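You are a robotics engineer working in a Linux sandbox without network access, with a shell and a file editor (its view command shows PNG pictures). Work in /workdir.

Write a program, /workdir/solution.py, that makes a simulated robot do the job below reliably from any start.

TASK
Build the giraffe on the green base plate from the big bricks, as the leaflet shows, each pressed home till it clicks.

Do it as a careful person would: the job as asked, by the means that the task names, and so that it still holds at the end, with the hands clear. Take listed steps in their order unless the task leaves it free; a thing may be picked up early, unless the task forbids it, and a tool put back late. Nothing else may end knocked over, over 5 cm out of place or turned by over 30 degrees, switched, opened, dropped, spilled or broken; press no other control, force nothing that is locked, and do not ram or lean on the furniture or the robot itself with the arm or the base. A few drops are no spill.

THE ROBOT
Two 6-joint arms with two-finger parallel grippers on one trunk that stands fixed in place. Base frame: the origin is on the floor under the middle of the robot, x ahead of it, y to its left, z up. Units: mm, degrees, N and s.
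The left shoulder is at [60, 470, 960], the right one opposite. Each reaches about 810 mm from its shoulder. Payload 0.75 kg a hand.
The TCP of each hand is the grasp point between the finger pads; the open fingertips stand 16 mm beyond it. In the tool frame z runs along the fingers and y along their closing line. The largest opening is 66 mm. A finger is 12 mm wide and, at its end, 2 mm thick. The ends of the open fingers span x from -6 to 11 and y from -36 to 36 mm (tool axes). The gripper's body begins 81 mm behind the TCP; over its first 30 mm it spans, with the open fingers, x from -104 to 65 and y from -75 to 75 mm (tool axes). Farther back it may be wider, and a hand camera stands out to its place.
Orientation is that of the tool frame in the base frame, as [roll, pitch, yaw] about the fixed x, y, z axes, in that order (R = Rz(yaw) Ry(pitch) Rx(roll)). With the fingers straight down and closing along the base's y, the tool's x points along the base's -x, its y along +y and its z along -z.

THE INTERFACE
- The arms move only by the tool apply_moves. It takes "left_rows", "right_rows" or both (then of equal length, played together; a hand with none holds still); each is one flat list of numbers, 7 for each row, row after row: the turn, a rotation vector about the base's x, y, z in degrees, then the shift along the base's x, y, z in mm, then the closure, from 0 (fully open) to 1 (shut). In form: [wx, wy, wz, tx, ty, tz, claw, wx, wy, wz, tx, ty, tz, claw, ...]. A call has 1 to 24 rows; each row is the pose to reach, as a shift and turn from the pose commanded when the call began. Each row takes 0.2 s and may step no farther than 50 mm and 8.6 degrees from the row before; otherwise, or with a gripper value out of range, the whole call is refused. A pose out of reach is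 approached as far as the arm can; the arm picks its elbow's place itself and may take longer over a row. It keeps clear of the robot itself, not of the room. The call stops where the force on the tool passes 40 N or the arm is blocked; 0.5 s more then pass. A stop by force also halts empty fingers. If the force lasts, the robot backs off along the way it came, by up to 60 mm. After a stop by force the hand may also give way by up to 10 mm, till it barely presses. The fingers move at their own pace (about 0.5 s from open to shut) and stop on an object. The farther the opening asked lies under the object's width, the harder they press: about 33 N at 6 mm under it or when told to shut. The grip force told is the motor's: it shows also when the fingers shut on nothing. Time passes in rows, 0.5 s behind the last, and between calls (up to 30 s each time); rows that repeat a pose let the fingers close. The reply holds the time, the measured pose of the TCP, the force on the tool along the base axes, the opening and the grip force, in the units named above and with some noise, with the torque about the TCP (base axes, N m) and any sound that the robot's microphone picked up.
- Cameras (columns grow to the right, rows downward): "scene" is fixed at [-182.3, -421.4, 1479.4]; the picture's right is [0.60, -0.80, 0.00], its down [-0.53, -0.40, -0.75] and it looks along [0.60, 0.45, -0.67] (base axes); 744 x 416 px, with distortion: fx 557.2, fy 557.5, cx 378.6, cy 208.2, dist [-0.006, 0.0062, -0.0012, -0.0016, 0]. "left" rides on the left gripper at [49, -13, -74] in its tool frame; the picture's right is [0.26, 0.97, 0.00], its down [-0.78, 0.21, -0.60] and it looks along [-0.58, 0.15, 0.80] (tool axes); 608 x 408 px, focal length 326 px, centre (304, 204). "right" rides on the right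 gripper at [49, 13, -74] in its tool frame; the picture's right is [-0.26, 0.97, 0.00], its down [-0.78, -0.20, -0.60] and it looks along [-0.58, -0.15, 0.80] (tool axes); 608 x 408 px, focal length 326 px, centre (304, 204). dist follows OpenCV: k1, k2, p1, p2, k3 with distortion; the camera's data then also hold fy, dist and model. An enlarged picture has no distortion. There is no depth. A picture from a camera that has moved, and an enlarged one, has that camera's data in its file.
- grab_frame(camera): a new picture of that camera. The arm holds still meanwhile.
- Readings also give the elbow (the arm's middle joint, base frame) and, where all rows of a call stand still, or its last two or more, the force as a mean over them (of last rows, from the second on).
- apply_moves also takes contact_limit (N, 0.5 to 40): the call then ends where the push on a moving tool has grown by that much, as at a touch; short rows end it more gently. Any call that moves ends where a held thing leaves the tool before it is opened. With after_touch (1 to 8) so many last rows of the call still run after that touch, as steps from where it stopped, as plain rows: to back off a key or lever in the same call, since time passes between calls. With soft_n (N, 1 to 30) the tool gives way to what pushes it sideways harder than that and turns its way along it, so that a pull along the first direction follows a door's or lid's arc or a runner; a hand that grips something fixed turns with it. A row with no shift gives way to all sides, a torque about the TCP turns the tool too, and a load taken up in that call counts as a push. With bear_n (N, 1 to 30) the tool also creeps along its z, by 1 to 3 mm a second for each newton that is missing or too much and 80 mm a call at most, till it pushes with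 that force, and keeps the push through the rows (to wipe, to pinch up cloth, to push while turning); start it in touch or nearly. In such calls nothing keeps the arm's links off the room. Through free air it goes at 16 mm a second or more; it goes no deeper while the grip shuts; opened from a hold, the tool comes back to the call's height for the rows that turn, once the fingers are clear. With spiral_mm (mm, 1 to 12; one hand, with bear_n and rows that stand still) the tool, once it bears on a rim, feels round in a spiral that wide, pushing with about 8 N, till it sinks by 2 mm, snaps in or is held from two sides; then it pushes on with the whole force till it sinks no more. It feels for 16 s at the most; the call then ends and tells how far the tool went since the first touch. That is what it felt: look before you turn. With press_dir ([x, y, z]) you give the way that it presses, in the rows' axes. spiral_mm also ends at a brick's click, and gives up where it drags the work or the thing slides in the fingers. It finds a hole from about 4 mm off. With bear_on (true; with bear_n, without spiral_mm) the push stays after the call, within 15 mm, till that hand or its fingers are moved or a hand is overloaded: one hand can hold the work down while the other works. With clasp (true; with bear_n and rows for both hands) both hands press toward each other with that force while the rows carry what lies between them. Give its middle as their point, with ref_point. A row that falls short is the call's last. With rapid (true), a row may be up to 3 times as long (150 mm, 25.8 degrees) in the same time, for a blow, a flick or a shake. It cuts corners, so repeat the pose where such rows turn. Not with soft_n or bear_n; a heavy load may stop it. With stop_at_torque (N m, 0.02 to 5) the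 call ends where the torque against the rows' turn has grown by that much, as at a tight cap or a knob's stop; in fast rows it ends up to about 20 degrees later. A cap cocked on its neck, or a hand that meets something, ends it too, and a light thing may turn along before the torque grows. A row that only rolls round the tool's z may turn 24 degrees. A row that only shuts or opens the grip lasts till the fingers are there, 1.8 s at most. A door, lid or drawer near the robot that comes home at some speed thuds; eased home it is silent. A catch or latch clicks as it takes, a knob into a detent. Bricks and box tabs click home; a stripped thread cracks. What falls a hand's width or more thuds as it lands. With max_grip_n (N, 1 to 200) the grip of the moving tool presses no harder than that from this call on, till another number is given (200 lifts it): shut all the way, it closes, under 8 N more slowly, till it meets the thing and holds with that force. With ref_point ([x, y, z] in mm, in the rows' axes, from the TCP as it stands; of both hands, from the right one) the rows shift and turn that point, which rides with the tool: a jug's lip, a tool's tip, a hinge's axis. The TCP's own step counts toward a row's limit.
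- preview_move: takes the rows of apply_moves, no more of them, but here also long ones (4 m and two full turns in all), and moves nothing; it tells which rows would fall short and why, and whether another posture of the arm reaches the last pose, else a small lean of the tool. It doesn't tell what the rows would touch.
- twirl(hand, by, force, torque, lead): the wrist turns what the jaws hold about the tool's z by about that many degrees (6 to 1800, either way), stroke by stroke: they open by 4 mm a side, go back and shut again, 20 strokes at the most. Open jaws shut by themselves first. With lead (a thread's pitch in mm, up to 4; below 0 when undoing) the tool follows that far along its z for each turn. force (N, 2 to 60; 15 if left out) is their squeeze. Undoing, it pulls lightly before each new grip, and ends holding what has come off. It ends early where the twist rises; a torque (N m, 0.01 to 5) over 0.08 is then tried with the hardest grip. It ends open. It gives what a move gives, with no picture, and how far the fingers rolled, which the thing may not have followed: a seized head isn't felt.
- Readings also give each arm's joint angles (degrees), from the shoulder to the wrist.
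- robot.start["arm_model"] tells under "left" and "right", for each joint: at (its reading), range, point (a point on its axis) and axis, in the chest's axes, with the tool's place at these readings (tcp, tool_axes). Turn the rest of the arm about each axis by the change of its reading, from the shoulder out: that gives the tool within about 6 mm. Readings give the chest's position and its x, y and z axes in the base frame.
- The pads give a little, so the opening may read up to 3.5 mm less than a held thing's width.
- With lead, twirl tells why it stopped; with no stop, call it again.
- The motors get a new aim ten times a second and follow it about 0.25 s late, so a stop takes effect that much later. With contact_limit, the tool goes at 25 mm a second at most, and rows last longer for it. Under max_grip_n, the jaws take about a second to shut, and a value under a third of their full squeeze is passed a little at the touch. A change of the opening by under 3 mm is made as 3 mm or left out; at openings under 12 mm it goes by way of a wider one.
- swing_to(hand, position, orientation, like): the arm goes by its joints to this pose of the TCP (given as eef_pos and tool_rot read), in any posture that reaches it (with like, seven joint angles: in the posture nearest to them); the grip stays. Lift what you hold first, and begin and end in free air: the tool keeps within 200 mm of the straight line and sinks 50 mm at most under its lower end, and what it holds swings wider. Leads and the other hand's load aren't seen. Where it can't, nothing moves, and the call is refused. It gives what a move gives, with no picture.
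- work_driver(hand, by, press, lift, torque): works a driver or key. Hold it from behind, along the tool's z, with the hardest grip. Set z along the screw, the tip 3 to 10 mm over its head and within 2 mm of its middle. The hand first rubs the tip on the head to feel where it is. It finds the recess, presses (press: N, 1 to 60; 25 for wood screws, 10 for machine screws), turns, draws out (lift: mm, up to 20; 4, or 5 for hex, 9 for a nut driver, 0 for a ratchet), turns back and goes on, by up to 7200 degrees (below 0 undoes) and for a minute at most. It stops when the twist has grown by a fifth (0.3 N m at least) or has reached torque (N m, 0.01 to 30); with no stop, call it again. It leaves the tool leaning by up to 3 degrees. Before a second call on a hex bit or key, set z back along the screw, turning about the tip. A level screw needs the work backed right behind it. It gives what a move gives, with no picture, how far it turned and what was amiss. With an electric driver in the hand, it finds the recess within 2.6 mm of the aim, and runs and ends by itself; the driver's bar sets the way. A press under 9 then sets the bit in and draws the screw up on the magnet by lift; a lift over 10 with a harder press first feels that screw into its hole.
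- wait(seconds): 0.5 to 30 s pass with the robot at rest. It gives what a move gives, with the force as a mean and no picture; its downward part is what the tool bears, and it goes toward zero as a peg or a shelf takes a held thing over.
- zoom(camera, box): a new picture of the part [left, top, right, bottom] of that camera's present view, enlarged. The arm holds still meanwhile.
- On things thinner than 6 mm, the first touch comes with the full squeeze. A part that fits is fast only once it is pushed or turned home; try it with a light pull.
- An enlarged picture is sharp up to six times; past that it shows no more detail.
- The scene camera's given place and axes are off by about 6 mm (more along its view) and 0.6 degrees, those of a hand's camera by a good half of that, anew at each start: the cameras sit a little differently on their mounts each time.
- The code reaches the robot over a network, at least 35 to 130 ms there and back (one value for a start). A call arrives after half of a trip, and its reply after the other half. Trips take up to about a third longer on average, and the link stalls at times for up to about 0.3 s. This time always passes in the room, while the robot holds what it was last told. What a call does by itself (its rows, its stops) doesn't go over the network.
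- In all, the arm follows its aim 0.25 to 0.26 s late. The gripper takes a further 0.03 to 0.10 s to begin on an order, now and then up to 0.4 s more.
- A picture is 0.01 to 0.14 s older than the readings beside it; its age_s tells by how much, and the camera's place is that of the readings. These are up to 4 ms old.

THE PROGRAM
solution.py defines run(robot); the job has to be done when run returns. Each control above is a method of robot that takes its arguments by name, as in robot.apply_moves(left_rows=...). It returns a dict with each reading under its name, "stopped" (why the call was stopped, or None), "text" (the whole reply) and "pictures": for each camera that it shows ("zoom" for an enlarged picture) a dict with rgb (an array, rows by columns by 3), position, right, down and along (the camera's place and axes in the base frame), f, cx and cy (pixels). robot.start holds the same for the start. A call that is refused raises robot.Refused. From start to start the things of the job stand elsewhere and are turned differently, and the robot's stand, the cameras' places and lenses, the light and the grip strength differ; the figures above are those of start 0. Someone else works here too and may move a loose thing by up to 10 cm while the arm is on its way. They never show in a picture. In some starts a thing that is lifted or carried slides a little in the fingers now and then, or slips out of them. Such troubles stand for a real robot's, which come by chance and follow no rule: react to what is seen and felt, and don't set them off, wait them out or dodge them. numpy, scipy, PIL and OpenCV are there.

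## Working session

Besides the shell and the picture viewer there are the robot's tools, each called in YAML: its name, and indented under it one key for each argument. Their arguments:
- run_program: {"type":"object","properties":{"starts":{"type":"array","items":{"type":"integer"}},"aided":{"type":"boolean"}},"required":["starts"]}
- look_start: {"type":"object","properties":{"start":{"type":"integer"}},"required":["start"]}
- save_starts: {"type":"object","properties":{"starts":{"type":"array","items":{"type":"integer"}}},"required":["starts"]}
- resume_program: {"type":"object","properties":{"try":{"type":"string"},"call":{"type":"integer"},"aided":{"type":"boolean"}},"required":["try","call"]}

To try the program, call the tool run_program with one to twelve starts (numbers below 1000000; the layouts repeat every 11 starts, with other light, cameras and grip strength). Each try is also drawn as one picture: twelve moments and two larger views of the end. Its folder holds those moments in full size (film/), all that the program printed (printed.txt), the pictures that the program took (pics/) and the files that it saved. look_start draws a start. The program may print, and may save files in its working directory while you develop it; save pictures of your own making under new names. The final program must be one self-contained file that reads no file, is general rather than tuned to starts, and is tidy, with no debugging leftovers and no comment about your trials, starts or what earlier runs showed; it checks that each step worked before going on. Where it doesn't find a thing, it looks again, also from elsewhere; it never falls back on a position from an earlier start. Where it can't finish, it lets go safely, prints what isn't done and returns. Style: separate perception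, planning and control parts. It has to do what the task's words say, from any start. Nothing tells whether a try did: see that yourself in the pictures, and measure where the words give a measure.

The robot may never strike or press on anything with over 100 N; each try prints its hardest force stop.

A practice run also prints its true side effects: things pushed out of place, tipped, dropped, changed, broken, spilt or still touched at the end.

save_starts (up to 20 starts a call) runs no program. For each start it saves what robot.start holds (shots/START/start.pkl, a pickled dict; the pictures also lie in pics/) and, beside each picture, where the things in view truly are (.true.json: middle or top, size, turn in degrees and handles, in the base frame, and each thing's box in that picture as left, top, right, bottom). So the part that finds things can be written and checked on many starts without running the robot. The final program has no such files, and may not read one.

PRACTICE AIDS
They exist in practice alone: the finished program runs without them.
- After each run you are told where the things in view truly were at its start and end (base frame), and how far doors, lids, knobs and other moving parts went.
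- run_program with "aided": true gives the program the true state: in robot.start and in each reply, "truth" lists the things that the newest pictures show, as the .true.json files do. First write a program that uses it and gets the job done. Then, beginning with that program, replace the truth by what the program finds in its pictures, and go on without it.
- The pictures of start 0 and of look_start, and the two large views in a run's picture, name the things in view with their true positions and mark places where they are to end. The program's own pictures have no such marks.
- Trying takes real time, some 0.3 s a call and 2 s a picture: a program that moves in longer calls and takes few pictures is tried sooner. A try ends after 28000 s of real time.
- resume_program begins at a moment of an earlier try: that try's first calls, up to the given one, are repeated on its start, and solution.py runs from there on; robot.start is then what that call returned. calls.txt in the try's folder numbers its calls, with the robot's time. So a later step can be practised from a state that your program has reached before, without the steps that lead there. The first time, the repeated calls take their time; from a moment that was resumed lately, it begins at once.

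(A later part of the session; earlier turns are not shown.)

```bash
cd /workdir && cat src/c_fit.py src/d_find.py
```

```text
# ---------------------------------------------------------------- perception: pictures and model fits

GAMMA = 2.8


class View:
    """One picture with its pinhole model; poses given to it are in the camera's frame."""

    def __init__(self, picture):
        self.rgb = np.asarray(picture["rgb"])
        self.height, self.width = self.rgb.shape[:2]
        self.f = float(picture["f"])
        self.centre = np.array([picture["cx"], picture["cy"]], float) - 0.5
        u, _, vt = np.linalg.svd(np.array([picture["right"], picture["down"], picture["along"]], float).T)
        self.told = frame(u @ vt, picture["position"])
        self.blocked = np.zeros((self.height, self.width), bool)
        self._levels = {}

    def project(self, points):
        return points[..., :2] / np.maximum(points[..., 2:], 1.0) * self.f + self.centre

    def rays(self, pixels):
        flat = (np.asarray(pixels, float) - self.centre) / self.f
        return np.concatenate([flat, np.ones(flat.shape[:-1] + (1,))], -1)

    def layer(self, blur):
        """Smoothed picture in linear light, the edge directions (doubled angle) and the noise of the values' roots."""
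        blur = max(0.7, round(blur * 4) / 4)
        if blur not in self._levels:
            values = self.rgb.astype(np.float32) + 12
            light, roots = (cv2.GaussianBlur(values ** power, (0, 0), blur) for power in (GAMMA, 0.5))
            gx, gy = (cv2.Sobel(roots, cv2.CV_32F, *order, ksize=3, scale=0.125) for order in ((1, 0), (0, 1)))
            xx, yy, xy = (gx * gx).sum(2), (gy * gy).sum(2), (gx * gy).sum(2)
            noise = max(math.sqrt(np.percentile((xx + yy)[::3, ::3], 40)), 0.025 / blur)
            power = xx + yy + (3 * noise) ** 2
            self._levels[blur] = light, np.dstack([(xx - yy) / power, 2 * xy / power]), noise
        return self._levels[blur]


class Model:
    """Parts fixed to each other, as (shape, pose) pairs in a common frame."""

    def __init__(self, parts):
        self.parts = list(parts)
        self.points = np.vstack([carry(T, s.points) for s, T in self.parts])
        self.tangents = np.vstack([s.tangents @ T[:3, :3].T for s, T in self.parts])
        self.groups = np.concatenate([s.groups + 1000 * i for i, (s, _) in enumerate(self.parts)])
        self.on_ring = np.concatenate([s.on_ring for s, _ in self.parts])

    def visible(self, view, pose, others=()):
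        """Indices of the edge points in sight; others are (shape, pose in the camera) that may hide some."""
        seen = carry(pose, self.points)
        pixels = view.project(seen)
        keep = np.nonzero((seen[:, 2] > 15) & (pixels > 3).all(1)
                          & (pixels < [view.width - 4, view.height - 4]).all(1))[0]
        keep = keep[~view.blocked[pixels[keep, 1].astype(int), pixels[keep, 0].astype(int)]]
        for shape, T, margin in [(s, pose @ T, -0.04) for s, T in self.parts] + [(s, T, 0.8) for s, T in others]:
            back = inverse(T)
            keep = keep[~shape.hides(carry(back, seen[keep]), back[:3, 3], margin)]
        return keep


@functools.lru_cache(None)
def model_of(shape):
    return Model([(shape, np.eye(4))])


class Trace:
    """The visible edge points of a model as they fall into a picture."""

    def __init__(self, view, model, pose, index):
        self.view, self.index, self.pose = view, index, pose
        self.points = carry(pose, model.points[index])
        self.pixels = view.project(self.points)
        along = view.project(self.points + 0.1 * model.tangents[index] @ pose[:3, :3].T) - self.pixels
        self.along = along / (np.linalg.norm(along, axis=1, keepdims=True) + 1e-9)
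        self.across = self.along[:, ::-1] * [-1, 1]
        self.doubled = np.c_[self.across[:, 0] ** 2 - self.across[:, 1] ** 2, 2 * self.across.prod(1)]
        self.scale = view.f / np.median(self.points[:, 2])

    def jacobian(self, rows, directions):
        """Pixel motion of some points along given directions for a step of the pose."""
        points = self.points[rows]
        pull = np.c_[directions, -(directions * points[:, :2]).sum(1) / points[:, 2]] * self.view.f / points[:, 2:]
        return np.c_[pull, np.radians(np.cross(points - self.pose[:3, 3], pull))]

    def agreement(self, blur, rows=slice(None), shifts=None):
        """How well the picture's edges run along the model's, for each point (and pixel shift)."""
        field = self.view.layer(blur)[1]
        grid = self.pixels[rows, None] + (np.zeros((1, 1, 2)) if shifts is None else shifts)
        return (sample(field, grid) * self.doubled[rows, None]).sum(2)


def sample(image, grid):
    grid = grid.astype(np.float32)
    return cv2.remap(image, grid[..., 0], grid[..., 1], cv2.INTER_LINEAR, borderMode=cv2.BORDER_REPLICATE)


def robust_step(jacobian, offsets, weights, widths, prior, pulled):
    """Pose step that explains most offsets; prior is an information matrix about the step `pulled`."""
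    step = np.zeros(6)
    for width in widths:
        trust = weights / (1 + ((offsets - jacobian @ step) / width) ** 2) ** 2 / widths[-1] ** 2
        information = jacobian.T @ (jacobian * trust[:, None]) + prior
        step = np.linalg.solve(information, jacobian.T @ (trust * offsets) + prior @ pulled)
    return step, information


def match_groups(trace, model, span):
    """Shift each stud and each piece of edge by itself, up to span mm, onto the picture."""
    blur = max(0.7, 0.3 * trace.scale)
    count = int(np.clip(span * trace.scale / blur, 2, 14))
    steps = np.arange(-count, count + 1) * span * trace.scale / count
    square = np.stack(np.meshgrid(steps, steps), -1).reshape(-1, 2)
    groups = model.groups[trace.index]
    rows, directions, offsets, weights = [], [], [], []
    for group in np.unique(groups):
        members = np.nonzero(groups == group)[0]
        stud = model.on_ring[trace.index[members[0]]]
        if len(members) < (20 if stud else 5):
            continue
        middle = members[len(members) // 2]
        shifts = square if stud else steps[:, None] * trace.across[middle]
        score = trace.agreement(blur, members, shifts[None]).mean(0)
        nearness = 1 - 0.3 * (shifts ** 2).sum(1) / steps[-1] ** 2
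        best = np.argmax(score * nearness)
        close = (np.linalg.norm(shifts - shifts[best], axis=1) < 0.8 * trace.scale + steps[1] - steps[0])
        share = np.clip(score - 0.85 * score[best], 0, None) * close
        if score[best] < 0.2:
            continue
        shift = share @ shifts / share.sum()
        for direction in np.eye(2) if stud else [trace.across[middle]]:
            rows.append(members[np.argmax(trace.points[members] @ trace.pose[:3, 2])] if stud else middle)
            directions.append(direction)
            offsets.append(shift @ direction)
            weights.append(score[best] * (1.0 if stud else 0.6))
    if len(rows) < 4:
        return None
    return trace.jacobian(rows, np.array(directions)), np.array(offsets), np.array(weights)


def match_points(trace, span):
    """The nearest picture edge across each model point; only in linear light does blur leave an edge in its place."""
    light, _, noise = trace.view.layer(0.15 * trace.scale)
    count = max(2, round(span * trace.scale))
    steps = np.arange(-count - 2, count + 3)
    line = trace.pixels[:, None] + steps[None, :, None] * trace.across[:, None]
    profile = sum(sample(light, line + side * trace.scale * trace.along[:, None]) for side in (-0.4, 0, 0.4)) / 3
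    profile *= 0.5 / GAMMA * profile.mean(1, keepdims=True) ** (0.5 / GAMMA - 1)
    slope = np.linalg.norm(profile[:, 2:] - profile[:, :-2], axis=2) / 2
    before, here, after = slope[:, :-2], slope[:, 1:-1], slope[:, 2:]
    merit = np.where((here >= before) & (here > after), np.minimum(here, 8 * noise), 0)
    merit = merit * np.exp(-0.5 * (steps[2:-2] / (0.7 * count)) ** 2)
    pick = np.arange(len(merit)), merit.argmax(1)
    bend = np.minimum(before[pick] - 2 * here[pick] + after[pick], -1e-6)
    found = merit[pick] > 0
    offsets = np.where(found, steps[2:-2][pick[1]] + 0.5 * (before[pick] - after[pick]) / bend, 0)
    return offsets, found * np.clip((here[pick] / noise - 1) / 3, 0, 1)


def align(view, model, pose, leeway, others=(), span=7.5):
    """Slide a pose along the line of sight (by up to leeway) and across it, till the model as a whole matches best."""
    index = model.visible(view, pose, others)
    if len(index) < 25:
        return pose
    index = index[::1 + len(index) // 300]
    trace = Trace(view, model, pose, index)
    middle, blur = trace.points.mean(0), max(0.7, 0.35 * trace.scale)
    stride = 0.6 / np.linalg.norm(trace.points - middle, axis=1).max()
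    count = round(leeway / norm(middle) / stride)
    steps = np.arange(-span, span + 0.1, 0.625) * trace.scale
    shifts, best = np.stack(np.meshgrid(steps, steps), -1).reshape(-1, 2), (-1.0, pose)
    for share in stride * np.arange(-count, count + 1):
        trace = Trace(view, model, nudge(pose, np.r_[share * middle, 0, 0, 0]), index)
        scores = trace.agreement(blur, shifts=shifts[None]).mean(0)
        if scores.max() > best[0]:
            best = scores.max(), nudge(trace.pose, np.r_[shifts[scores.argmax()] / trace.scale, 0, 0, 0, 0])
    return best[1]


Fit = collections.namedtuple("Fit", "pose score count information")
NO_FIT = Fit(None, 0.0, 0, None)


def fit_model(view, model, pose, spans=(2.5, 1.2), doubt=(5.0, 5.0, 3.0, 3.0), others=()):
    """Refine a pose in the camera's frame: first by whole studs and edges, then point by point.
    The doubts are those of the first guess: sideways, in height, in tilt and in turn."""
    axes = np.kron(np.eye(2), pose[:3, :3])
    prior = axes @ np.diag(np.repeat(1 / np.square(doubt), (2, 1, 2, 1))) @ axes.T
    first = pose
    for span, coarse in [(s, True) for s in spans] + [(s, False) for s in (0.8, 0.6, 0.5, 0.5)]:
        index = model.visible(view, pose, others)
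        if len(index) < 25:
            return NO_FIT
        trace = Trace(view, model, pose, index)
        if coarse:
            matches = match_groups(trace, model, span)
            if matches is None:
                return NO_FIT
            widths = np.geomspace(span, 0.4, 8) * trace.scale
        else:
            offsets, weights = match_points(trace, span)
            matches = trace.jacobian(slice(None), trace.across), offsets, 0.25 * weights
            widths = np.geomspace(0.5, 0.2, 4) * max(trace.scale, 2.5)
        step, information = robust_step(*matches, widths, prior, difference(first, pose))
        pose = nudge(pose, step)
    trace = Trace(view, model, pose, index)
    return Fit(pose, float(trace.agreement(0.2 * trace.scale).mean()), len(index), information)


# ---------------------------------------------------------------- perception: colours, outlines and fingers

TIP_DEPTH = 16.0
PAD_MIDDLE = 3.5

Blob = collections.namedtuple("Blob", "colour mask rim centre area")
Outline = collections.namedtuple("Outline", "pose overlap in_sight")


def colour_masks(view):
    """Pixels of each brick colour and of the bare table, judged against the white of the table."""
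    image = cv2.GaussianBlur(view.rgb.astype(np.float32), (0, 0), 1.0) + 4
    value = image.max(2)
    pale = (image.min(2) > 0.75 * value) & (value >= np.percentile(value, 60)) & ~view.blocked
    white = np.median(image[pale], 0) if pale.sum() > 200 else np.full(3, 180.0)
    red, green, blue = np.moveaxis(image / white, 2, 0)
    depth = 1 - blue / red
    hue = (green - blue) / np.maximum(red - blue, 1e-3)
    warm = (depth > 0.2) & (hue > 0.12) & (hue < 0.85) & (red > 0.1)
    brown = warm & (hue < 0.55) & (depth < 0.6) & (red < 0.62)
    masks = {"green": (green > 1.3 * red) & (green > 1.15 * blue) & (green > 0.1), "brown": brown,
             "orange": warm & (hue < 0.5) & (depth > 0.45) & ~brown,
             "yellow": warm & (hue >= 0.5) & (depth > 0.5) & ~brown,
             "bare": (np.abs(depth) < 0.12) & (np.abs(1 - green / red) < 0.1) & (red > 0.4)}
    kernel = np.ones((3, 3), np.uint8)
    return {name: cv2.morphologyEx(cv2.morphologyEx((mask & ~view.blocked).astype(np.uint8), cv2.MORPH_CLOSE, kernel),
                                   cv2.MORPH_OPEN, kernel).astype(bool) for name, mask in masks.items()}


def grown(mask, pixels):
    return cv2.dilate(mask.astype(np.uint8), np.ones((2 * round(pixels) + 1,) * 2, np.uint8)).astype(bool)


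def find_blobs(view, masks, smallest=120):
    """Patches of one colour; the rim holds the points of the outline where nothing hides the patch."""
    blobs, hidden = [], view.blocked.copy()
    hidden[[0, -1], :] = hidden[:, [0, -1]] = True
    for colour in dict.fromkeys(shape.colour for shape in SHAPES):
        mask = masks[colour].astype(np.uint8)
        covering = grown(hidden | (colour == "green") * (masks["yellow"] | masks["orange"] | masks["brown"]), 3)
        for contour in cv2.findContours(mask, cv2.RETR_EXTERNAL, cv2.CHAIN_APPROX_NONE)[0]:
            area = cv2.contourArea(contour)
            points = contour[:, 0]
            free = ~covering[points[:, 1], points[:, 0]]
            if area < smallest or free.sum() < 20:
                continue
            filled = cv2.drawContours(np.zeros_like(mask), [contour], 0, 1, -1).astype(bool)
            rim = points[free][::max(1, free.sum() // 70)].astype(float)
            blobs.append(Blob(colour, filled, rim, np.argwhere(filled).mean(0)[::-1], area))
    return blobs


def silhouette(view, points):
    return cv2.convexHull(view.project(points).astype(np.float32))[:, 0].astype(float)


def fill(view, polygon):
    corners = np.round(np.clip(polygon, -5000, 5000) * 8).astype(np.int32)
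    return cv2.fillConvexPoly(np.zeros(view.blocked.shape, np.uint8), corners, 1, shift=3).astype(bool)


def outside(polygon, pixels):
    """How far each pixel lies outside a convex polygon (below zero inside)."""
    sides = np.roll(polygon, -1, 0) - polygon
    normals = sides[:, ::-1] * [1, -1] / (np.linalg.norm(sides, axis=1, keepdims=True) + 1e-9)
    return (pixels @ normals.T - (polygon * normals).sum(1)).max(1)


def ground_point(view, camera, pixel, height):
    """Where the ray through a pixel meets a level plane, or None."""
    ray = camera[:3, :3] @ view.rays(pixel)
    return camera[:3, 3] + ray * (height - camera[2, 3]) / ray[2] if ray[2] < -0.2 else None


def outline_at(view, camera, shape, blob, pose):
    """How well a part's silhouette covers a blob, and what share of it is in sight."""
    polygon = silhouette(view, carry(inverse(camera) @ pose, shape.hull))
    drawn = fill(view, polygon) & ~view.blocked
    return Outline(pose, float((drawn & blob.mask).sum() / (drawn | blob.mask).sum()),
                   drawn.sum() / max(1.0, cv2.contourArea(polygon.astype(np.float32))))


def fit_outline(view, camera, shape, blob, guess, doubts):
    """Shift and turn a guessed pose, in the ways that are in doubt, till the part's silhouette matches a blob."""
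    back, scale = inverse(camera), view.f / norm(guess[:3, 3] - camera[:3, 3])
    free = np.eye(6)[np.nonzero(doubts)]
    state, prior = np.zeros(len(free)), np.diag(1 / np.square(free @ doubts))

    def misses(x):
        return (outside(silhouette(view, carry(back @ nudge(guess, x @ free), shape.hull)), blob.rim) + 0.5) / scale

    for width in np.geomspace(shape.radius / 2, 1.0, 8):
        now = misses(state)
        jacobian = np.array([misses(state + 0.3 * step) - now for step in np.eye(len(free))]).T / 0.3
        trust = 1 / (1 + (now / width) ** 2)
        state = state - np.linalg.solve(jacobian.T @ (jacobian * trust[:, None]) + prior,
                                        jacobian.T @ (trust * now) + prior @ state)
    return outline_at(view, camera, shape, blob, nudge(guess, state @ free))


def lying(shape, R, place, height):
    """The pose of a part that is turned so, with its middle over a place and its lowest point at a height."""
    return frame(R, [*(place - R @ shape.middle)[:2], height - (shape.hull @ R[2]).min()])


def guess_outlines(view, camera, shape, blob, table, attitudes, doubts):
    """The outlines that a part may have in a blob if it lies on the table in one of some attitudes, best first."""
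    middle = ground_point(view, camera, blob.centre, table + shape.height / 2)
    if middle is None:
        return []
    guesses = [lying(shape, rotation([0, 0, yaw]) @ R, middle, table) for R in attitudes
               for yaw in np.arange(0, shape.period if abs(R[2, 2]) > 0.99 else 360, 30.0)]
    return sorted((fit_outline(view, camera, shape, blob, guess, doubts) for guess in guesses), key=lambda o: -o.overlap)


def finger_edges(gap, length):
    """For each finger, the edges that outline its end in the tool's frame: tip, near side and far side."""
    for side in (-1, 1):
        near, far, back = (np.array([x, side * (gap / 2 + y), TIP_DEPTH]) for x, y in ((-0.9, 0), (9, 0), (9, 1.8)))
        yield [(near, far), (near, near + length * np.array([-0.35, side * 0.094, -1])),
               (back, back + length * np.array([0.2, side * 0.445, -1]))]


def finger_mask(view, mount, gap):
    """The part of a hand camera's picture that the fingers may cover."""
    mask = np.zeros_like(view.blocked)
    for _, near, far in finger_edges(gap, 30.0):
        ends = view.project(carry(inverse(mount), [*near, *far])).reshape(2, 2, 2)
        mask |= fill(view, cv2.convexHull(np.vstack([ends[:, 0], ends[:, 0] + 8 * (ends[:, 1] - ends[:, 0])])
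                                          .astype(np.float32))[:, 0])
    return grown(mask, view.f / 80)


def find_mount(views, mount, gap):
    """The camera's true place on the hand, from where the open fingers stand in several pictures."""
    bright = np.max([view.rgb.max(2) for view in views], 0).astype(np.float32)
    bright = np.clip(bright, 0, np.percentile(bright, 60))
    points, inward = [], []
    for edges in finger_edges(gap, 28.0):
        middle = np.mean([edges[1][1], edges[2][1], *edges[0]], 0)
        for (start, end), count in zip(edges, (8, 12, 12)):
            points += [(start + t * (end - start), start + (t + 0.01) * (end - start), middle)
                       for t in np.linspace(0.15, 0.85, count)]
    here, ahead, middle = np.moveaxis(carry(inverse(mount), points), 1, 0)
    along = views[0].project(ahead) - views[0].project(here)
    inward = along[:, ::-1] * [-1, 1] / np.linalg.norm(along, axis=1, keepdims=True)
    inward *= np.sign(((views[0].project(middle) - views[0].project(here)) * inward).sum(1, keepdims=True))
    best = np.zeros(3)
    for step, blur in ((2.0, 3.0), (0.5, 1.2), (0.12, 1.0)):
        image = cv2.GaussianBlur(bright, (0, 0), blur)
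        shifts = best + step * np.array(list(itertools.product(range(-6, 7), repeat=3)))
        pixels = views[0].project(here[None] - (shifts @ mount[:3, :3])[:, None])
        best = shifts[np.argmax((sample(image, pixels - blur * inward) - sample(image, pixels + blur * inward)).mean(1))]
    return frame(mount[:3, :3], mount[:3, 3] + best)
```

```bash
cd /workdir && cat src/f_kin.py src/g_map.py src/h_eye.py
```

```text
# ---------------------------------------------------------------- planning: the arms' kinematics

class Chain:
    """Kinematics of one arm's six joints, from the model that the robot gives."""

    def __init__(self, start, hand):
        model = start["arm_model"][hand]
        chest = frame(np.array(start["chest axes"], float).T, start["chest position"])
        self.used = [i for i, axis in enumerate(model["axis"]) if norm(axis) > 0.5]
        self.rest = np.array(model["at"], float)[self.used]
        self.limits = np.array(model["range"], float)[self.used]
        self.points = carry(chest, np.array(model["point"])[self.used])
        axes = np.array(model["axis"], float)[self.used] @ chest[:3, :3].T
        self.axes = axes / np.linalg.norm(axes, axis=1, keepdims=True)
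        u, _, vt = np.linalg.svd(np.array(model["tool_axes"], float).T)
        self.tool = chest @ frame(u @ vt, model["tcp"])
        self.shoulder, elbow, wrist = self.points[1], self.points[2], self.points[4]
        self.upper, self.fore = norm(elbow - self.shoulder), norm(wrist - elbow)
        self.hand = norm(self.tool[:3, 3] - wrist)
        self.rest_bearing = heading(wrist - self.shoulder)
        self.rest_slopes = self._slopes(wrist)

    def _slopes(self, wrist):
        """Angles of upper arm and forearm from the vertical, elbow up, or None out of reach."""
        line = wrist - self.shoulder
        span = norm(line)
        if not abs(self.upper - self.fore) + 50 < span < self.upper + self.fore - 0.5:
            return None
        slope = math.atan2(norm(line[:2]), line[2])
        lift = math.acos((self.upper ** 2 + span ** 2 - self.fore ** 2) / (2 * self.upper * span))
        drop = math.acos((self.fore ** 2 + span ** 2 - self.upper ** 2) / (2 * self.fore * span))
        return np.degrees([slope - lift, slope + drop])

    def links(self, q):
        """The motion of each link from the model's posture."""
        turns = Rotation.from_rotvec(self.axes * (q - self.rest)[:, None], degrees=True).as_matrix()
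        T, out = np.eye(4), []
        for R, point in zip(turns, self.points):
            T = T @ frame(R, point - R @ point)
            out.append(T)
        return out

    def forward(self, q):
        return self.links(q)[-1] @ self.tool

    def jacobian(self, q):
        """Shift (mm) and turn (degrees) of the TCP for one degree of each joint."""
        links = self.links(q)
        tcp = (links[-1] @ self.tool)[:3, 3]
        axes = np.array([T[:3, :3] @ axis for T, axis in zip(links, self.axes)])
        points = np.array([carry(T, point) for T, point in zip(links, self.points)])
        return np.vstack([np.radians(np.cross(axes, tcp - points)).T, axes.T])

    def refine(self, q, T, rounds=3, damping=1e-6):
        for _ in range(rounds):
            J = self.jacobian(q)
            q = q + np.linalg.solve(J.T @ J + damping * np.eye(6), J.T @ difference(T, self.forward(q)))
        return q

    def solve(self, T):
        """Joint angles for a pose of the TCP (elbow up, wrist bent down), or None."""
        wrist = T[:3, 3] - self.hand * T[:3, 2]
        slopes = self._slopes(wrist)
        if slopes is None:
            return None
        q = self.rest.copy()
        q[0] += self.axes[0, 2] * wrap(heading(wrist - self.shoulder) - self.rest_bearing)
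        upper, fore = slopes - self.rest_slopes
        q[1:3] += upper, fore - upper
        R = self.links(q)[2][:3, :3]
        roll, bend = R @ self.axes[3], R @ self.axes[4]
        rest_z, z = R @ self.tool[:3, 2], T[:3, 2]
        outward = roll * np.sign(self.axes[3] @ (self.points[4] - self.points[2]))
        normal = np.cross(outward, z)
        q[3] += math.degrees(math.atan2(np.cross(bend, normal) @ roll, bend @ normal))
        q[4] += math.degrees(math.acos(np.clip(outward @ z, -1, 1)) - math.acos(np.clip(outward @ rest_z, -1, 1)))
        x = self.forward(q)[:3, 0]
        spin = math.degrees(math.atan2(np.cross(x, T[:3, 0]) @ z, x @ T[:3, 0]))
        q[5] = wrap(q[5] + spin * np.sign(self.axes[5] @ self.tool[:3, 2]))
        return q

def tool_pose(readings, hand):
    turn = Rotation.from_euler("xyz", readings[hand + "_tool_rot"], degrees=True)
    return frame(turn.as_matrix(), readings[hand + "_eef_pos"])


# ---------------------------------------------------------------- perception: the map

TABLE_GUESS = 750.0
JOINT_DOUBT = np.array([1.0, 1.0, 1.5, 3.0, 3.0, 4.0])
JOINT_DRIFT = np.array([0.04, 0.04, 0.05, 0.1, 0.1, 0.1])
MOUNT_DOUBT = np.array([0.7, 0.7, 1.0, 0.3, 0.3, 0.3])


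class Map:
    """A Kalman filter over the table's height, the arms' reading errors and the places of the parts."""

    def __init__(self, chains, mounts):
        self.chains, self.mounts = chains, dict(mounts)
        self.mean, self.spread, self.slots = np.zeros(0), np.zeros((0, 0)), {}
        self.reset("table", [TABLE_GUESS], [40.0])
        for hand in chains:
            self.reset(hand, np.zeros(12), np.concatenate([JOINT_DOUBT, MOUNT_DOUBT]))

    def reset(self, key, values, doubts):
        """Set some entries anew, free of all the others."""
        if key not in self.slots:
            self.slots[key] = len(self.mean) + np.arange(len(values))
            self.mean, self.spread = np.pad(self.mean, (0, len(values))), np.pad(self.spread, (0, len(values)))
        slot = self.slots[key]
        self.spread[slot, :] = self.spread[:, slot] = 0
        self.mean[slot], self.spread[slot, slot] = values, np.square(doubts)

    def loosen(self, key, doubts):
        slot = self.slots[key][:len(doubts)]
        self.spread[slot, slot] += np.square(doubts)

    def put(self, part, pose, doubts=(40.0, 40.0, 30.0)):
        self.reset(part, [pose[0, 3], pose[1, 3], heading(pose[:, 0])], doubts)

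    @property
    def table(self):
        return self.mean[0]

    @property
    def table_doubt(self):
        return math.sqrt(self.spread[0, 0])

    def offsets(self, hand):
        """What has to be added to the joints' readings."""
        return self.mean[self.slots[hand][:6]]

    def mount(self, hand):
        return nudge(self.mounts[hand], self.mean[self.slots[hand][6:]])

    def camera(self, hand, joints):
        return self.chains[hand].forward(joints + self.offsets(hand)) @ self.mount(hand)

    def pose(self, part):
        x, y, yaw = self.mean[self.slots[part]]
        return level(x, y, self.table, yaw)

    def weigh(self, hand, joints, part, fit):
        """What a part's pose as fitted in a hand camera's picture would change, and how surprising it is."""
        slot = np.concatenate([self.slots["table"], self.slots[hand], self.slots[part]])

        def predict(x):
            camera = self.chains[hand].forward(joints + x[1:7]) @ nudge(self.mounts[hand], x[7:13])
            return inverse(camera) @ level(x[13], x[14], x[0], x[15])

        turn = heading((inverse(predict(self.mean[slot])) @ fit.pose)[:, 0])
        seen = fit.pose @ level(0, 0, 0, wrap(turn, part.period) - turn)
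        noise = 6 * np.linalg.inv(fit.information) + np.diag(np.repeat([0.4, 0.15], 3) ** 2)
        change = np.zeros(len(self.mean))
        for _ in range(2):
            x = (self.mean + change)[slot]
            expected = predict(x)
            jacobian = np.zeros((6, len(self.mean)))
            jacobian[:, slot] = np.array([difference(predict(x + 0.1 * e), expected) for e in np.eye(16)]).T / 0.1
            miss = difference(seen, expected) + jacobian @ change
            total = jacobian @ self.spread @ jacobian.T + noise
            surprise = math.sqrt(miss @ np.linalg.solve(total, miss) / 6)
            total += noise * max(0.0, surprise ** 2 / 2 - 1)
            gain = np.linalg.solve(total, jacobian @ self.spread).T
            change = gain @ miss
        self.miss = miss  #dbg
        return surprise, change, gain @ total @ gain.T

    def observe(self, hand, joints, part, fit, limit):
        """Take in a fitted pose unless it is more surprising than the limit."""
        surprise, change, certainty = self.weigh(hand, joints, part, fit)
        self.surprise = surprise  #dbg
        if surprise < limit:
            self.mean, self.spread = self.mean + change, self.spread - certainty
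        return surprise < limit

# ---------------------------------------------------------------- perception: the hand cameras and the site

GOOD_FIT = 0.62
SHARP_SCALE = 1.7


class Part:
    """One thing on the table; the base plate's model also holds what is built on it."""

    def __init__(self, shape):
        self.shape, self.model, self.period = shape, model_of(shape), shape.period


class Load:
    """A part in a hand, with its pose in the tool's frame."""

    def __init__(self, hand, shape, hold):
        self.hand, self.shape, self.hold = hand, shape, hold


class Site:
    """What is known of the parts: those on the table (the last seen last), those built and the one in a hand."""

    def __init__(self, world):
        self.world, self.base = world, Part(BASE)
        self.parts, self.built, self.load = [], (), None
        self.footprints = np.zeros((0, 2))

    @property
    def loose(self):
        return [part for part in self.parts if part is not self.base]

    def missing(self):
        """How many parts of each shape are still to be found."""
        wanted = collections.Counter([BASE] + [step.shape for step in LEAFLET[len(self.built):]])
        wanted.subtract([part.shape for part in self.parts] + ([self.load.shape] if self.load else []))
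        return wanted

    def solids_of(self, part):
        return [(shape, self.world.pose(part) @ T) for shape, T in part.model.parts]

    def solids(self, but=None):
        return [solid for part in self.parts if part is not but for solid in self.solids_of(part)]

    def add(self, part):
        """Take a part for true, and drop older sightings that cannot be true as well."""
        place = self.world.pose(part)[:3, 3]
        self.parts = [other for other in self.parts if other is not part and (
            BASE in (part.shape, other.shape) or norm(self.world.pose(other)[:3, 3] - place) > 26)] + [part]
        if self.missing()[part.shape] < 0:
            self.forget(next(other for other in self.parts if other.shape is part.shape))

    def forget(self, part):
        self.parts = [other for other in self.parts if other is not part]

    def set_built(self, count):
        self.built = LEAFLET[:count]
        self.base.model = Model([(BASE, np.eye(4))] + [(done.shape, done.slot) for done in self.built])
        self.base.period = 360.0 if count else BASE.period

    def beyond(self, points):
        """How far the farthest of some points lies outside the known ground."""
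        return float(outside(self.footprints, points[:, :2]).max()) if len(self.footprints) else 1000.0

    def note_ground(self):
        """Where parts stand there is table, and between them nothing else stands."""
        for part in self.parts:
            self.footprints = np.vstack([self.footprints, carry(self.world.pose(part), part.shape.foot)[:, :2]])
        if len(self.footprints):
            self.footprints = cv2.convexHull(self.footprints.astype(np.float32))[:, 0].astype(float)


class Shot:
    """A hand camera's picture with the joints' readings that belong to it."""

    def __init__(self, picture, hand, joints, gap, world):
        self.view, self.hand, self.joints, self.world = View(picture), hand, joints, world
        self.view.blocked = finger_mask(self.view, world.mount(hand), gap)

    @property
    def camera(self):
        return self.world.camera(self.hand, self.joints)

    def masks(self):
        return colour_masks(self.view)

    def cover(self, solids):
        """The pixels that some solids, posed in the camera's frame, take up."""
        mask = np.zeros_like(self.view.blocked)
        for shape, T in solids:
            points = carry(T, shape.hull)
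            if points[:, 2].min() > 10:
                mask |= fill(self.view, silhouette(self.view, points))
        return mask

    def in_camera(self, solids):
        back = inverse(self.camera)
        return [(shape, back @ T) for shape, T in solids]


class Eye:
    """Takes pictures with one hand's camera."""

    def __init__(self, arm, world):
        self.arm, self.world = arm, world
        self.lens = View(arm.link.robot.start["pictures"][arm.hand])

    def shot(self, points=None):
        """A picture; enlarged about some points of the camera's frame if they are given."""
        arm, size = self.arm, np.array([self.lens.width, self.lens.height])
        share = 1.0
        if points is not None:
            pixels = self.lens.project(points).clip(0, size)
            share = max(((pixels.max(0) - pixels.min(0) + 40) / size).max(), 0.25)
        if share > 0.9:
            picture = arm.link.call("grab_frame", camera=arm.hand)["pictures"][arm.hand]
        else:
            corner = ((pixels.max(0) + pixels.min(0) - share * size) / 2).clip(0, size * (1 - share))
            box = [int(value) for value in (*corner, *(corner + share * size))]
            picture = arm.link.call("zoom", camera=arm.hand, box=box)["pictures"]["zoom"]
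        return Shot(picture, arm.hand, arm.joints, arm.read("finger_gap"), self.world)
```

```bash
cd /workdir && cat src/i_scout.py src/k_arm.py
```

```text
# ---------------------------------------------------------------- perception: finding and measuring parts

class Scout:
    """Keeps the site's map true to what the hand cameras show."""

    def __init__(self, site):
        self.site, self.world, self.trial = site, site.world, Part(RUMP)

    def look(self, eye, points=None):
        """A picture in which whatever the hand holds is blocked out."""
        shot, load = eye.shot(points), self.site.load
        if load and load.hand == shot.hand:
            held = shot.cover([(load.shape, inverse(self.world.mount(shot.hand)) @ load.hold)])
            shot.view.blocked |= grown(held, shot.view.f / 45)
        return shot

    def closer(self, eye, shot, points):
        """The same view, enlarged about some points of the base frame unless they are large enough already."""
        points = carry(inverse(shot.camera), points)
        return self.look(eye, points) if shot.view.f / points[:, 2].mean() < SHARP_SCALE else shot

    def sweep(self, eye, near=None):
        """Enter the parts in sight (or only those near a place), forget those that are gone; returns those seen."""
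        shot, site, world = self.look(eye), self.site, self.world
        world.loosen(shot.hand, JOINT_DRIFT)

        def matters(place):
            return place is not None and self.is_telling(shot, place) and (near is None or norm(place[:2] - near[:2]) < 70)

        seen = [part for part in site.parts if matters(world.pose(part)[:3, 3]) and self.track(eye, shot, part)]
        explained = shot.cover(shot.in_camera([solid for part in seen for solid in site.solids_of(part)]))
        for blob in sorted(find_blobs(shot.view, shot.masks), key=lambda b: (b.colour != "green", b.colour == "brown", -b.area)):
            place = ground_point(shot.view, shot.camera, blob.centre, world.table + BRICK_HEIGHT / 2)
            if matters(place) and explained[blob.mask].mean() < 0.5:
                seen.append(self.examine(eye, shot, blob))
        for part in site.parts:
            if part not in seen and self.is_gone(shot, part):
                log("gone", part.shape.name, world.pose(part)[:2, 3])  #dbg
                site.forget(part)
        return seen

    def is_telling(self, shot, place):
        """Beyond the known ground only steep views count, since the leaflet's drawings look like bricks seen aslant."""
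        ray = place - shot.camera[:3, 3]
        return -ray[2] > norm(ray[:2]) * (0.6 if self.site.beyond(place[None]) < 15 else 1.0)

    def free_pixels(self, shot, part):
        """Where a known part would show in a picture, and what share of it that is."""
        pose = inverse(shot.camera) @ self.world.pose(part)
        points = carry(pose, part.shape.hull)
        free = shot.cover([(part.shape, pose)]) & ~shot.view.blocked & ~shot.cover(shot.in_camera(self.site.solids(but=part)))
        return free, free.sum() / max(1.0, cv2.contourArea(silhouette(shot.view, points).astype(np.float32)))

    def is_gone(self, shot, part):
        free, share = self.free_pixels(shot, part)
        return share > 0.5 and shot.masks["bare"][free].mean() > 0.6

    def neighbours(self, shot, place, but=None):
        return shot.in_camera([(shape, T) for shape, T in self.site.solids(but) if norm(T[:2, 3] - place[:2]) < 130])

    def track(self, eye, shot, part):
        """Measure a known part about where it was; False if it does not show there."""
        world, pose = self.world, self.world.pose(part)
        if self.free_pixels(shot, part)[1] < 0.6:
            return False
        close = self.closer(eye, shot, np.vstack([carry(T, shape.hull) for shape, T in self.site.solids_of(part)]))
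        others, guess = self.neighbours(shot, pose[:3, 3], part), inverse(shot.camera) @ pose
        guess = align(close.view, part.model, guess, 0.02 * guess[2, 3] + world.table_doubt, others)
        fit = fit_model(close.view, part.model, guess, others=others)
        dump(close, [(part.model, fit.pose, others)])  #dbg
        found = (fit.score > GOOD_FIT + 0.08 and not self.is_offset(close, part, fit.pose, others)
                 and world.observe(shot.hand, shot.joints, part, fit, 2.5))
        log("  tracked", part.shape.name, found, round(fit.score, 2), round(getattr(world, "surprise", 0), 1), world.mean[world.slots[part]], truth(part.shape, world.pose(part)))  #dbg
        if found:
            self.site.add(part)
        return found

    def outlines(self, shot, blob):
        """The shapes that a patch may show, each with its outline."""
        doubts = (30, 30, 2 + self.world.table_doubt / 2, 0, 0, 60)
        found = [(shape, outline) for shape in SHAPES if shape.colour == blob.colour for outline in
                 guess_outlines(shot.view, shot.camera, shape, blob, self.world.table, [np.eye(3)], doubts)[:1]]
        if not found or max(found, key=lambda entry: entry[1].overlap)[1].in_sight < 0.87:
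            return []
        return [(shape, outline) for shape, outline in found if outline.overlap > 0.5]

    def match(self, shot, shape, outline, others):
        """Fit a shape's model, starting from its outline; returns the fit with a merit that allows for its height."""
        site, world, camera = self.site, self.world, shot.camera
        model, pose = site.base.model if shape is BASE else model_of(shape), outline.pose
        ray = carry(pose, (0, 0, shape.height / 2)) - camera[:3, 3]
        if shape is not BASE:
            pose = nudge(pose, np.r_[ray * (world.table - pose[2, 3]) / ray[2], 0, 0, 0])
        leeway = 6.0 if shape is BASE else 0.04 * norm(ray) + 1.5 * world.table_doubt
        fits = []
        for turn in (0, 90, 180, 270) if shape.sloped else (0, 180) if len(model.parts) > 1 else (0,):
            guess = pose @ level(0, 0, 0, turn)
            fit = fit_model(shot.view, model, align(shot.view, model, inverse(camera) @ guess, leeway, others), others=others)
            unturned = len(model.parts) > 1 and guess[:, 0] @ world.pose(site.base)[:, 0] > 0
            fits.append((fit.score + 0.03 * unturned, fit))
        merit, fit = max(fits, key=lambda entry: entry[0])
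        if fit.score < GOOD_FIT:
            return -math.inf, fit
        world.put(self.trial, camera @ fit.pose)
        surprise = world.weigh(shot.hand, shot.joints, self.trial, fit)[0]
        return merit + 0.3 * outline.overlap - 0.04 * surprise ** 2, fit

    def examine(self, eye, shot, blob):
        """Find out which part a patch shows and enter it in the map; None unless one shape clearly fits best."""
        outlines = self.outlines(shot, blob)
        if not outlines:
            return None
        close = self.closer(eye, shot, np.vstack([carry(outline.pose, shape.hull) for shape, outline in outlines]))
        place = outlines[0][1].pose[:3, 3]
        others = [(shape, T) for shape, T in self.neighbours(shot, place, self.site.base if blob.colour == "green" else None)
                  if norm((shot.camera @ T)[:2, 3] - place[:2]) > 26]
        found = sorted(((*self.match(close, shape, outline, others), shape) for shape, outline in outlines),
                       key=lambda entry: -entry[0])
        log("examine", blob.colour, place[:2].round(), [(s.name[-8:], round(f.score, 2), round(float(m), 2)) for m, f, s in found])  #dbg
        merit, fit, shape = found[0]
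        part = self.site.base if shape is BASE else Part(shape)
        dump(close, [(part.model, fit.pose, others)])  #dbg
        if merit < 0.8 or len(found) > 1 and found[1][0] > merit - 0.05 or self.is_offset(close, part, fit.pose, others):
            return None
        pose = shot.camera @ fit.pose
        part = next((known for known in self.site.loose
                     if known.shape is shape and norm(self.world.pose(known)[:2, 3] - pose[:2, 3]) < 26), part)
        self.world.put(part, pose)
        self.world.observe(shot.hand, shot.joints, part, fit, math.inf)
        log("  entered", shape.name, round(self.world.surprise, 1), self.world.mean[self.world.slots[part]], truth(shape, pose))  #dbg
        self.site.add(part)
        return part

    def is_offset(self, shot, part, pose, others):
        """Whether a fit is off by whole rows of studs: some are missing, or green lies outside the base plate."""
        model = part.model
        trace = Trace(shot.view, model, pose, model.visible(shot.view, pose, others))
        groups, agreement = model.groups[trace.index], trace.agreement(0.2 * trace.scale)[:, 0]
        studs = [agreement[groups == group].mean() for group in np.unique(groups[model.on_ring[trace.index]])
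                 if (groups == group).sum() >= 26]
        own = shot.cover([(part.shape, pose)])
        stray = (shot.masks["green"] & grown(own, 12 * trace.scale) & ~grown(own, 2 * trace.scale)).sum()
        log("  offset?", len(studs), np.sort(studs)[:3], round(stray / (PITCH * trace.scale) ** 2, 2))  #dbg
        return (np.sum(np.array(studs) < 0.3) > 1 + len(studs) / 20
                or part.shape is BASE and stray > 0.5 * (PITCH * trace.scale) ** 2)

    def in_hand(self, shot, load):
        """Measure how a part lies in the fingers; returns its pose in the camera's frame, or None."""
        mount = self.world.mount(load.hand)
        best = fit_model(shot.view, model_of(load.shape), inverse(mount) @ load.hold, (3.0, 1.5), (3.0, 3.0, 3.0, 3.0))
        for x, z, turn in itertools.product((0, -6, 6), (0, 6), (0, -10, 10)):
            if best.score > GOOD_FIT + 0.12:
                break
            guess = nudge(load.hold, np.array([x, 0, z, 0, turn, 0]))
            fit = fit_model(shot.view, model_of(load.shape), inverse(mount) @ guess, (4.0, 2.0), (5.0, 5.0, 6.0, 6.0))
            best = max(best, fit, key=lambda fit: fit.score)
        if best.score < GOOD_FIT - 0.07:
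            dump(shot, [], "hand")  #dbg
            return None
        log(f"  in hand {best.score:.2f}", (mount @ best.pose)[:3, 3], "moved", difference(mount @ best.pose, load.hold))  #dbg
        load.hold = mount @ best.pose
        return best.pose

    def base_behind(self, shot, others=()):
        """Measure the base plate from near by, about where it was; others may hide some of it."""
        base, world = self.site.base, self.world
        guess = align(shot.view, base.model, inverse(shot.camera) @ world.pose(base), 0.0, others)
        fit = fit_model(shot.view, base.model, guess, others=others)
        dump(shot, [(model_of(s), T, ()) for s, T in others] + [(base.model, fit.pose, others)])  #dbg
        if fit.score < GOOD_FIT or self.is_offset(shot, base, fit.pose, others):
            log("  base fit", fit.score)  #dbg
            return None
        world.loosen(base, [2.0, 2.0, 1.5])
        world.loosen(shot.hand, JOINT_DRIFT)
        world.observe(shot.hand, shot.joints, base, fit, 6.0)
        log(f"  base {fit.score:.2f} s {world.surprise:.1f}", world.mean[world.slots[base]])  #dbg
        return fit.pose

    def last_built(self, shot, base):
        """How far the highest corner of the part put on last stands over its place; None if it is not there."""
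        step, earlier = self.site.built[-1], self.site.base.model.parts[:-1]
        fit = fit_model(shot.view, model_of(step.shape), base @ step.slot, (3.0, 1.5), (3.0, 3.0, 3.0, 3.0),
                        [(shape, base @ T) for shape, T in earlier if T[2, 3] == step.slot[2, 3]])
        if fit.score < GOOD_FIT - 0.12:
            return None
        under = fit_model(shot.view, Model(earlier), base, (1.2,), others=[(step.shape, fit.pose)])
        place = (under.pose if under.score > GOOD_FIT else base) @ step.slot
        miss = carry(inverse(place) @ fit.pose, step.shape.corners) - step.shape.corners
        log(f"  inspect {fit.score:.2f}", miss.mean(0), round(miss[:, 2].max(), 2))  #dbg
        return miss[:, 2].max() if norm(miss.mean(0)[:2]) < 2.0 else None
# ---------------------------------------------------------------- control: one arm

DEAD_BAND = np.array([0.24, 0.72, 0.22, 0.14, 0.17, 0.2])
SAG = np.array([0.0, -1.1, -0.5, 0.0, 0.0, 0.0])
FINE_STEP = np.array([0.035, 0.04, 0.05, 0.04, 0.04, 0.15])
STIFFNESS = np.array([2.0, 4.5, 4.0, 1.0, 2.4, 0.5])


class Mishap(Exception):
    """Something did not go as planned; the job may go on after a new look."""


class Link:
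    """The line to the robot; keeps the newest readings and counts the clicks heard."""

    def __init__(self, robot):
        self.robot, self.readings, self.clicks = robot, robot.start, 0

    def call(self, name, **arguments):
        try:
            reply = getattr(self.robot, name)(**arguments)
        except self.robot.Refused as refusal:
            raise Mishap(f"{name} was refused: {refusal}") from refusal
        record(name, arguments, reply)  #dbg
        if "left_eef_pos" in reply:
            self.readings = reply
        self.clicks += any(line.startswith("heard") and "click" in line for line in reply["text"].splitlines())
        return reply


class Arm:
    """Moves one arm to true poses, allowing for its reading errors and each joint's dead band."""

    def __init__(self, link, hand, world):
        self.link, self.hand, self.world, self.chain = link, hand, world, world.chains[hand]
        self.aim, self.claw, self.middle = self.read_pose, 0.0, SAG.copy()

    def read(self, name):
        return self.link.readings[f"{self.hand}_{name}"]

    @property
    def gap(self):
        return self.read("finger_gap")

    @property
    def read_pose(self):
        return tool_pose(self.link.readings, self.hand)

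    @property
    def joints(self):
        """The joints' readings, sharpened by the reading of the tool's pose."""
        told = np.array(self.read("joint angles"), float)[self.chain.used]
        J = self.chain.jacobian(told)
        return told + np.linalg.solve(J.T @ J + np.eye(6), J.T @ difference(self.read_pose, self.chain.forward(told)))

    @property
    def pose(self):
        return self.chain.forward(self.joints + self.world.offsets(self.hand))

    @property
    def aimed_joints(self):
        return self.chain.refine(self.joints, self.aim, 4, 1e-3)

    def joints_for(self, T):
        q = self.chain.solve(T)
        if q is None:
            raise Mishap("a pose is out of reach")
        return self.chain.refine(q, T, 1, 1e-3) - self.world.offsets(self.hand)

    def play(self, aims):
        """Send joint aims as rows, with rows between where a step would be too long."""
        poses, last, before = [], self.aim, self.aimed_joints
        for q in aims:
            length = np.abs(self.chain.jacobian((q + before) / 2) @ (q - before))
            count = int(max(norm(length[:3]) / 40, norm(length[3:]) / 7)) + 1
            while True:
                rows = [self.chain.forward(before + (q - before) * (i + 1) / count) for i in range(count)]
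                steps = [difference(B, A) for A, B in zip([last] + rows, rows)]
                if all(norm(step[:3]) < 48 and norm(step[3:]) < 8.3 for step in steps):
                    break
                count += 1
            poses, last, before = poses + rows, rows[-1], q
        while poses:
            count = 1 + max(i for i, T in enumerate(poses[:24]) if i == 0 or norm(difference(T, self.aim)[3:]) < 170)
            steps = [difference(T, self.aim) for T in poses[:count]]
            rows = [float(value) for step in steps for value in (*step[3:], *step[:3], self.claw)]
            reply = self.link.call("apply_moves", **{self.hand + "_rows": rows})
            self.aim, poses = poses[count - 1], poses[count:]
            if reply["stopped"] or "out of reach" in reply["text"]:
                self.aim = self.read_pose
                raise Mishap(f"the {self.hand} arm stopped: {reply['stopped'] or 'out of reach'}")

    def swing(self, T):
        """Go by the joints to a pose as it reads; from then on the commanded pose is known exactly."""
        angles = Rotation.from_matrix(T[:3, :3]).as_euler("xyz", degrees=True)
        self.link.call("swing_to", hand=self.hand, position=T[:3, 3].tolist(), orientation=angles.tolist(),
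                       like=self.read("joint angles"))
        self.aim, self.middle = T, SAG.copy()

    def learn(self, before, pushed):
        """Note where each joint's dead band lies, from how a move ended."""
        now = self.joints
        lag, moved = self.aimed_joints - now, now - before
        surplus = (lag - self.middle) * pushed - DEAD_BAND
        surplus = np.where(moved * pushed < FINE_STEP, np.maximum(surplus, 0), surplus)
        share = 0.5 if np.abs(moved).max() < 8 else 0.8
        self.middle += pushed * surplus * [share, share, share, 0.25, 0.2, 0.25]

    def follow(self, goals, free=True):
        """Lead the joints through these angles, each aimed ahead by its dead band; free if nothing is touched."""
        start = rest = self.joints
        aim, pushed, aims = self.aimed_joints, np.zeros(6), []
        for goal in goals:
            moving = np.abs(goal - rest) > FINE_STEP
            pushed = np.where(moving, np.sign(goal - rest), pushed)
            aim = np.where(moving, goal + self.middle + pushed * DEAD_BAND, aim)
            rest = np.where(moving, goal, rest)
            aims.append(aim)
        self.play(aims + [aim] * 2)
        if free:
            self.learn(np.where((rest - start) * pushed > 0, start, self.joints - pushed), pushed)

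    def go(self, *poses, pace=40.0, free=True):
        """Move the TCP along straight lines through true poses, slowing down at the end."""
        way, last = [], self.pose
        for T in poses:
            step = difference(T, last)
            count = int(max(norm(step[:3]) / pace, norm(step[3:]) / 7)) + 1
            way += [nudge(last, step * (i + 1) / count) for i in range(count)]
            last = T
        if norm(step[:3]) / count > 12:
            way.insert(-1, nudge(last, -0.3 * step / count))
        self.follow([self.joints_for(T) for T in way], free)

    def point_jacobian(self, point):
        """Shift of a point of the tool and turn of the tool for one degree of each joint."""
        J = self.chain.jacobian(self.joints + self.world.offsets(self.hand))
        return np.vstack([J[:3] + np.radians(np.cross(J[3:].T, self.pose[:3, :3] @ point)).T, J[3:]])

    def trim(self, point, shift, turn, free=True):
        """Shift a point of the tool sideways and turn the tool about the vertical, by the wrist alone."""
        change = np.linalg.solve(self.point_jacobian(point)[[0, 1, 5], 3:], [*shift[:2], turn])
        self.follow([self.joints + np.append(np.zeros(3), change)], free)

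    def push_aims(self, point, force):
        """How far the joints' aims must lead for a point of the tool to push down with a force."""
        return -force * np.degrees(self.point_jacobian(point)[2]) / 1000 / STIFFNESS

    def ease(self):
        """Aim so that the hand rests where it is without pushing."""
        self.play([self.joints + self.middle] * 2)

    def grip(self, gap):
        self.claw = 1 - min(gap, OPENING) / OPENING
        self.play([self.aimed_joints])
```

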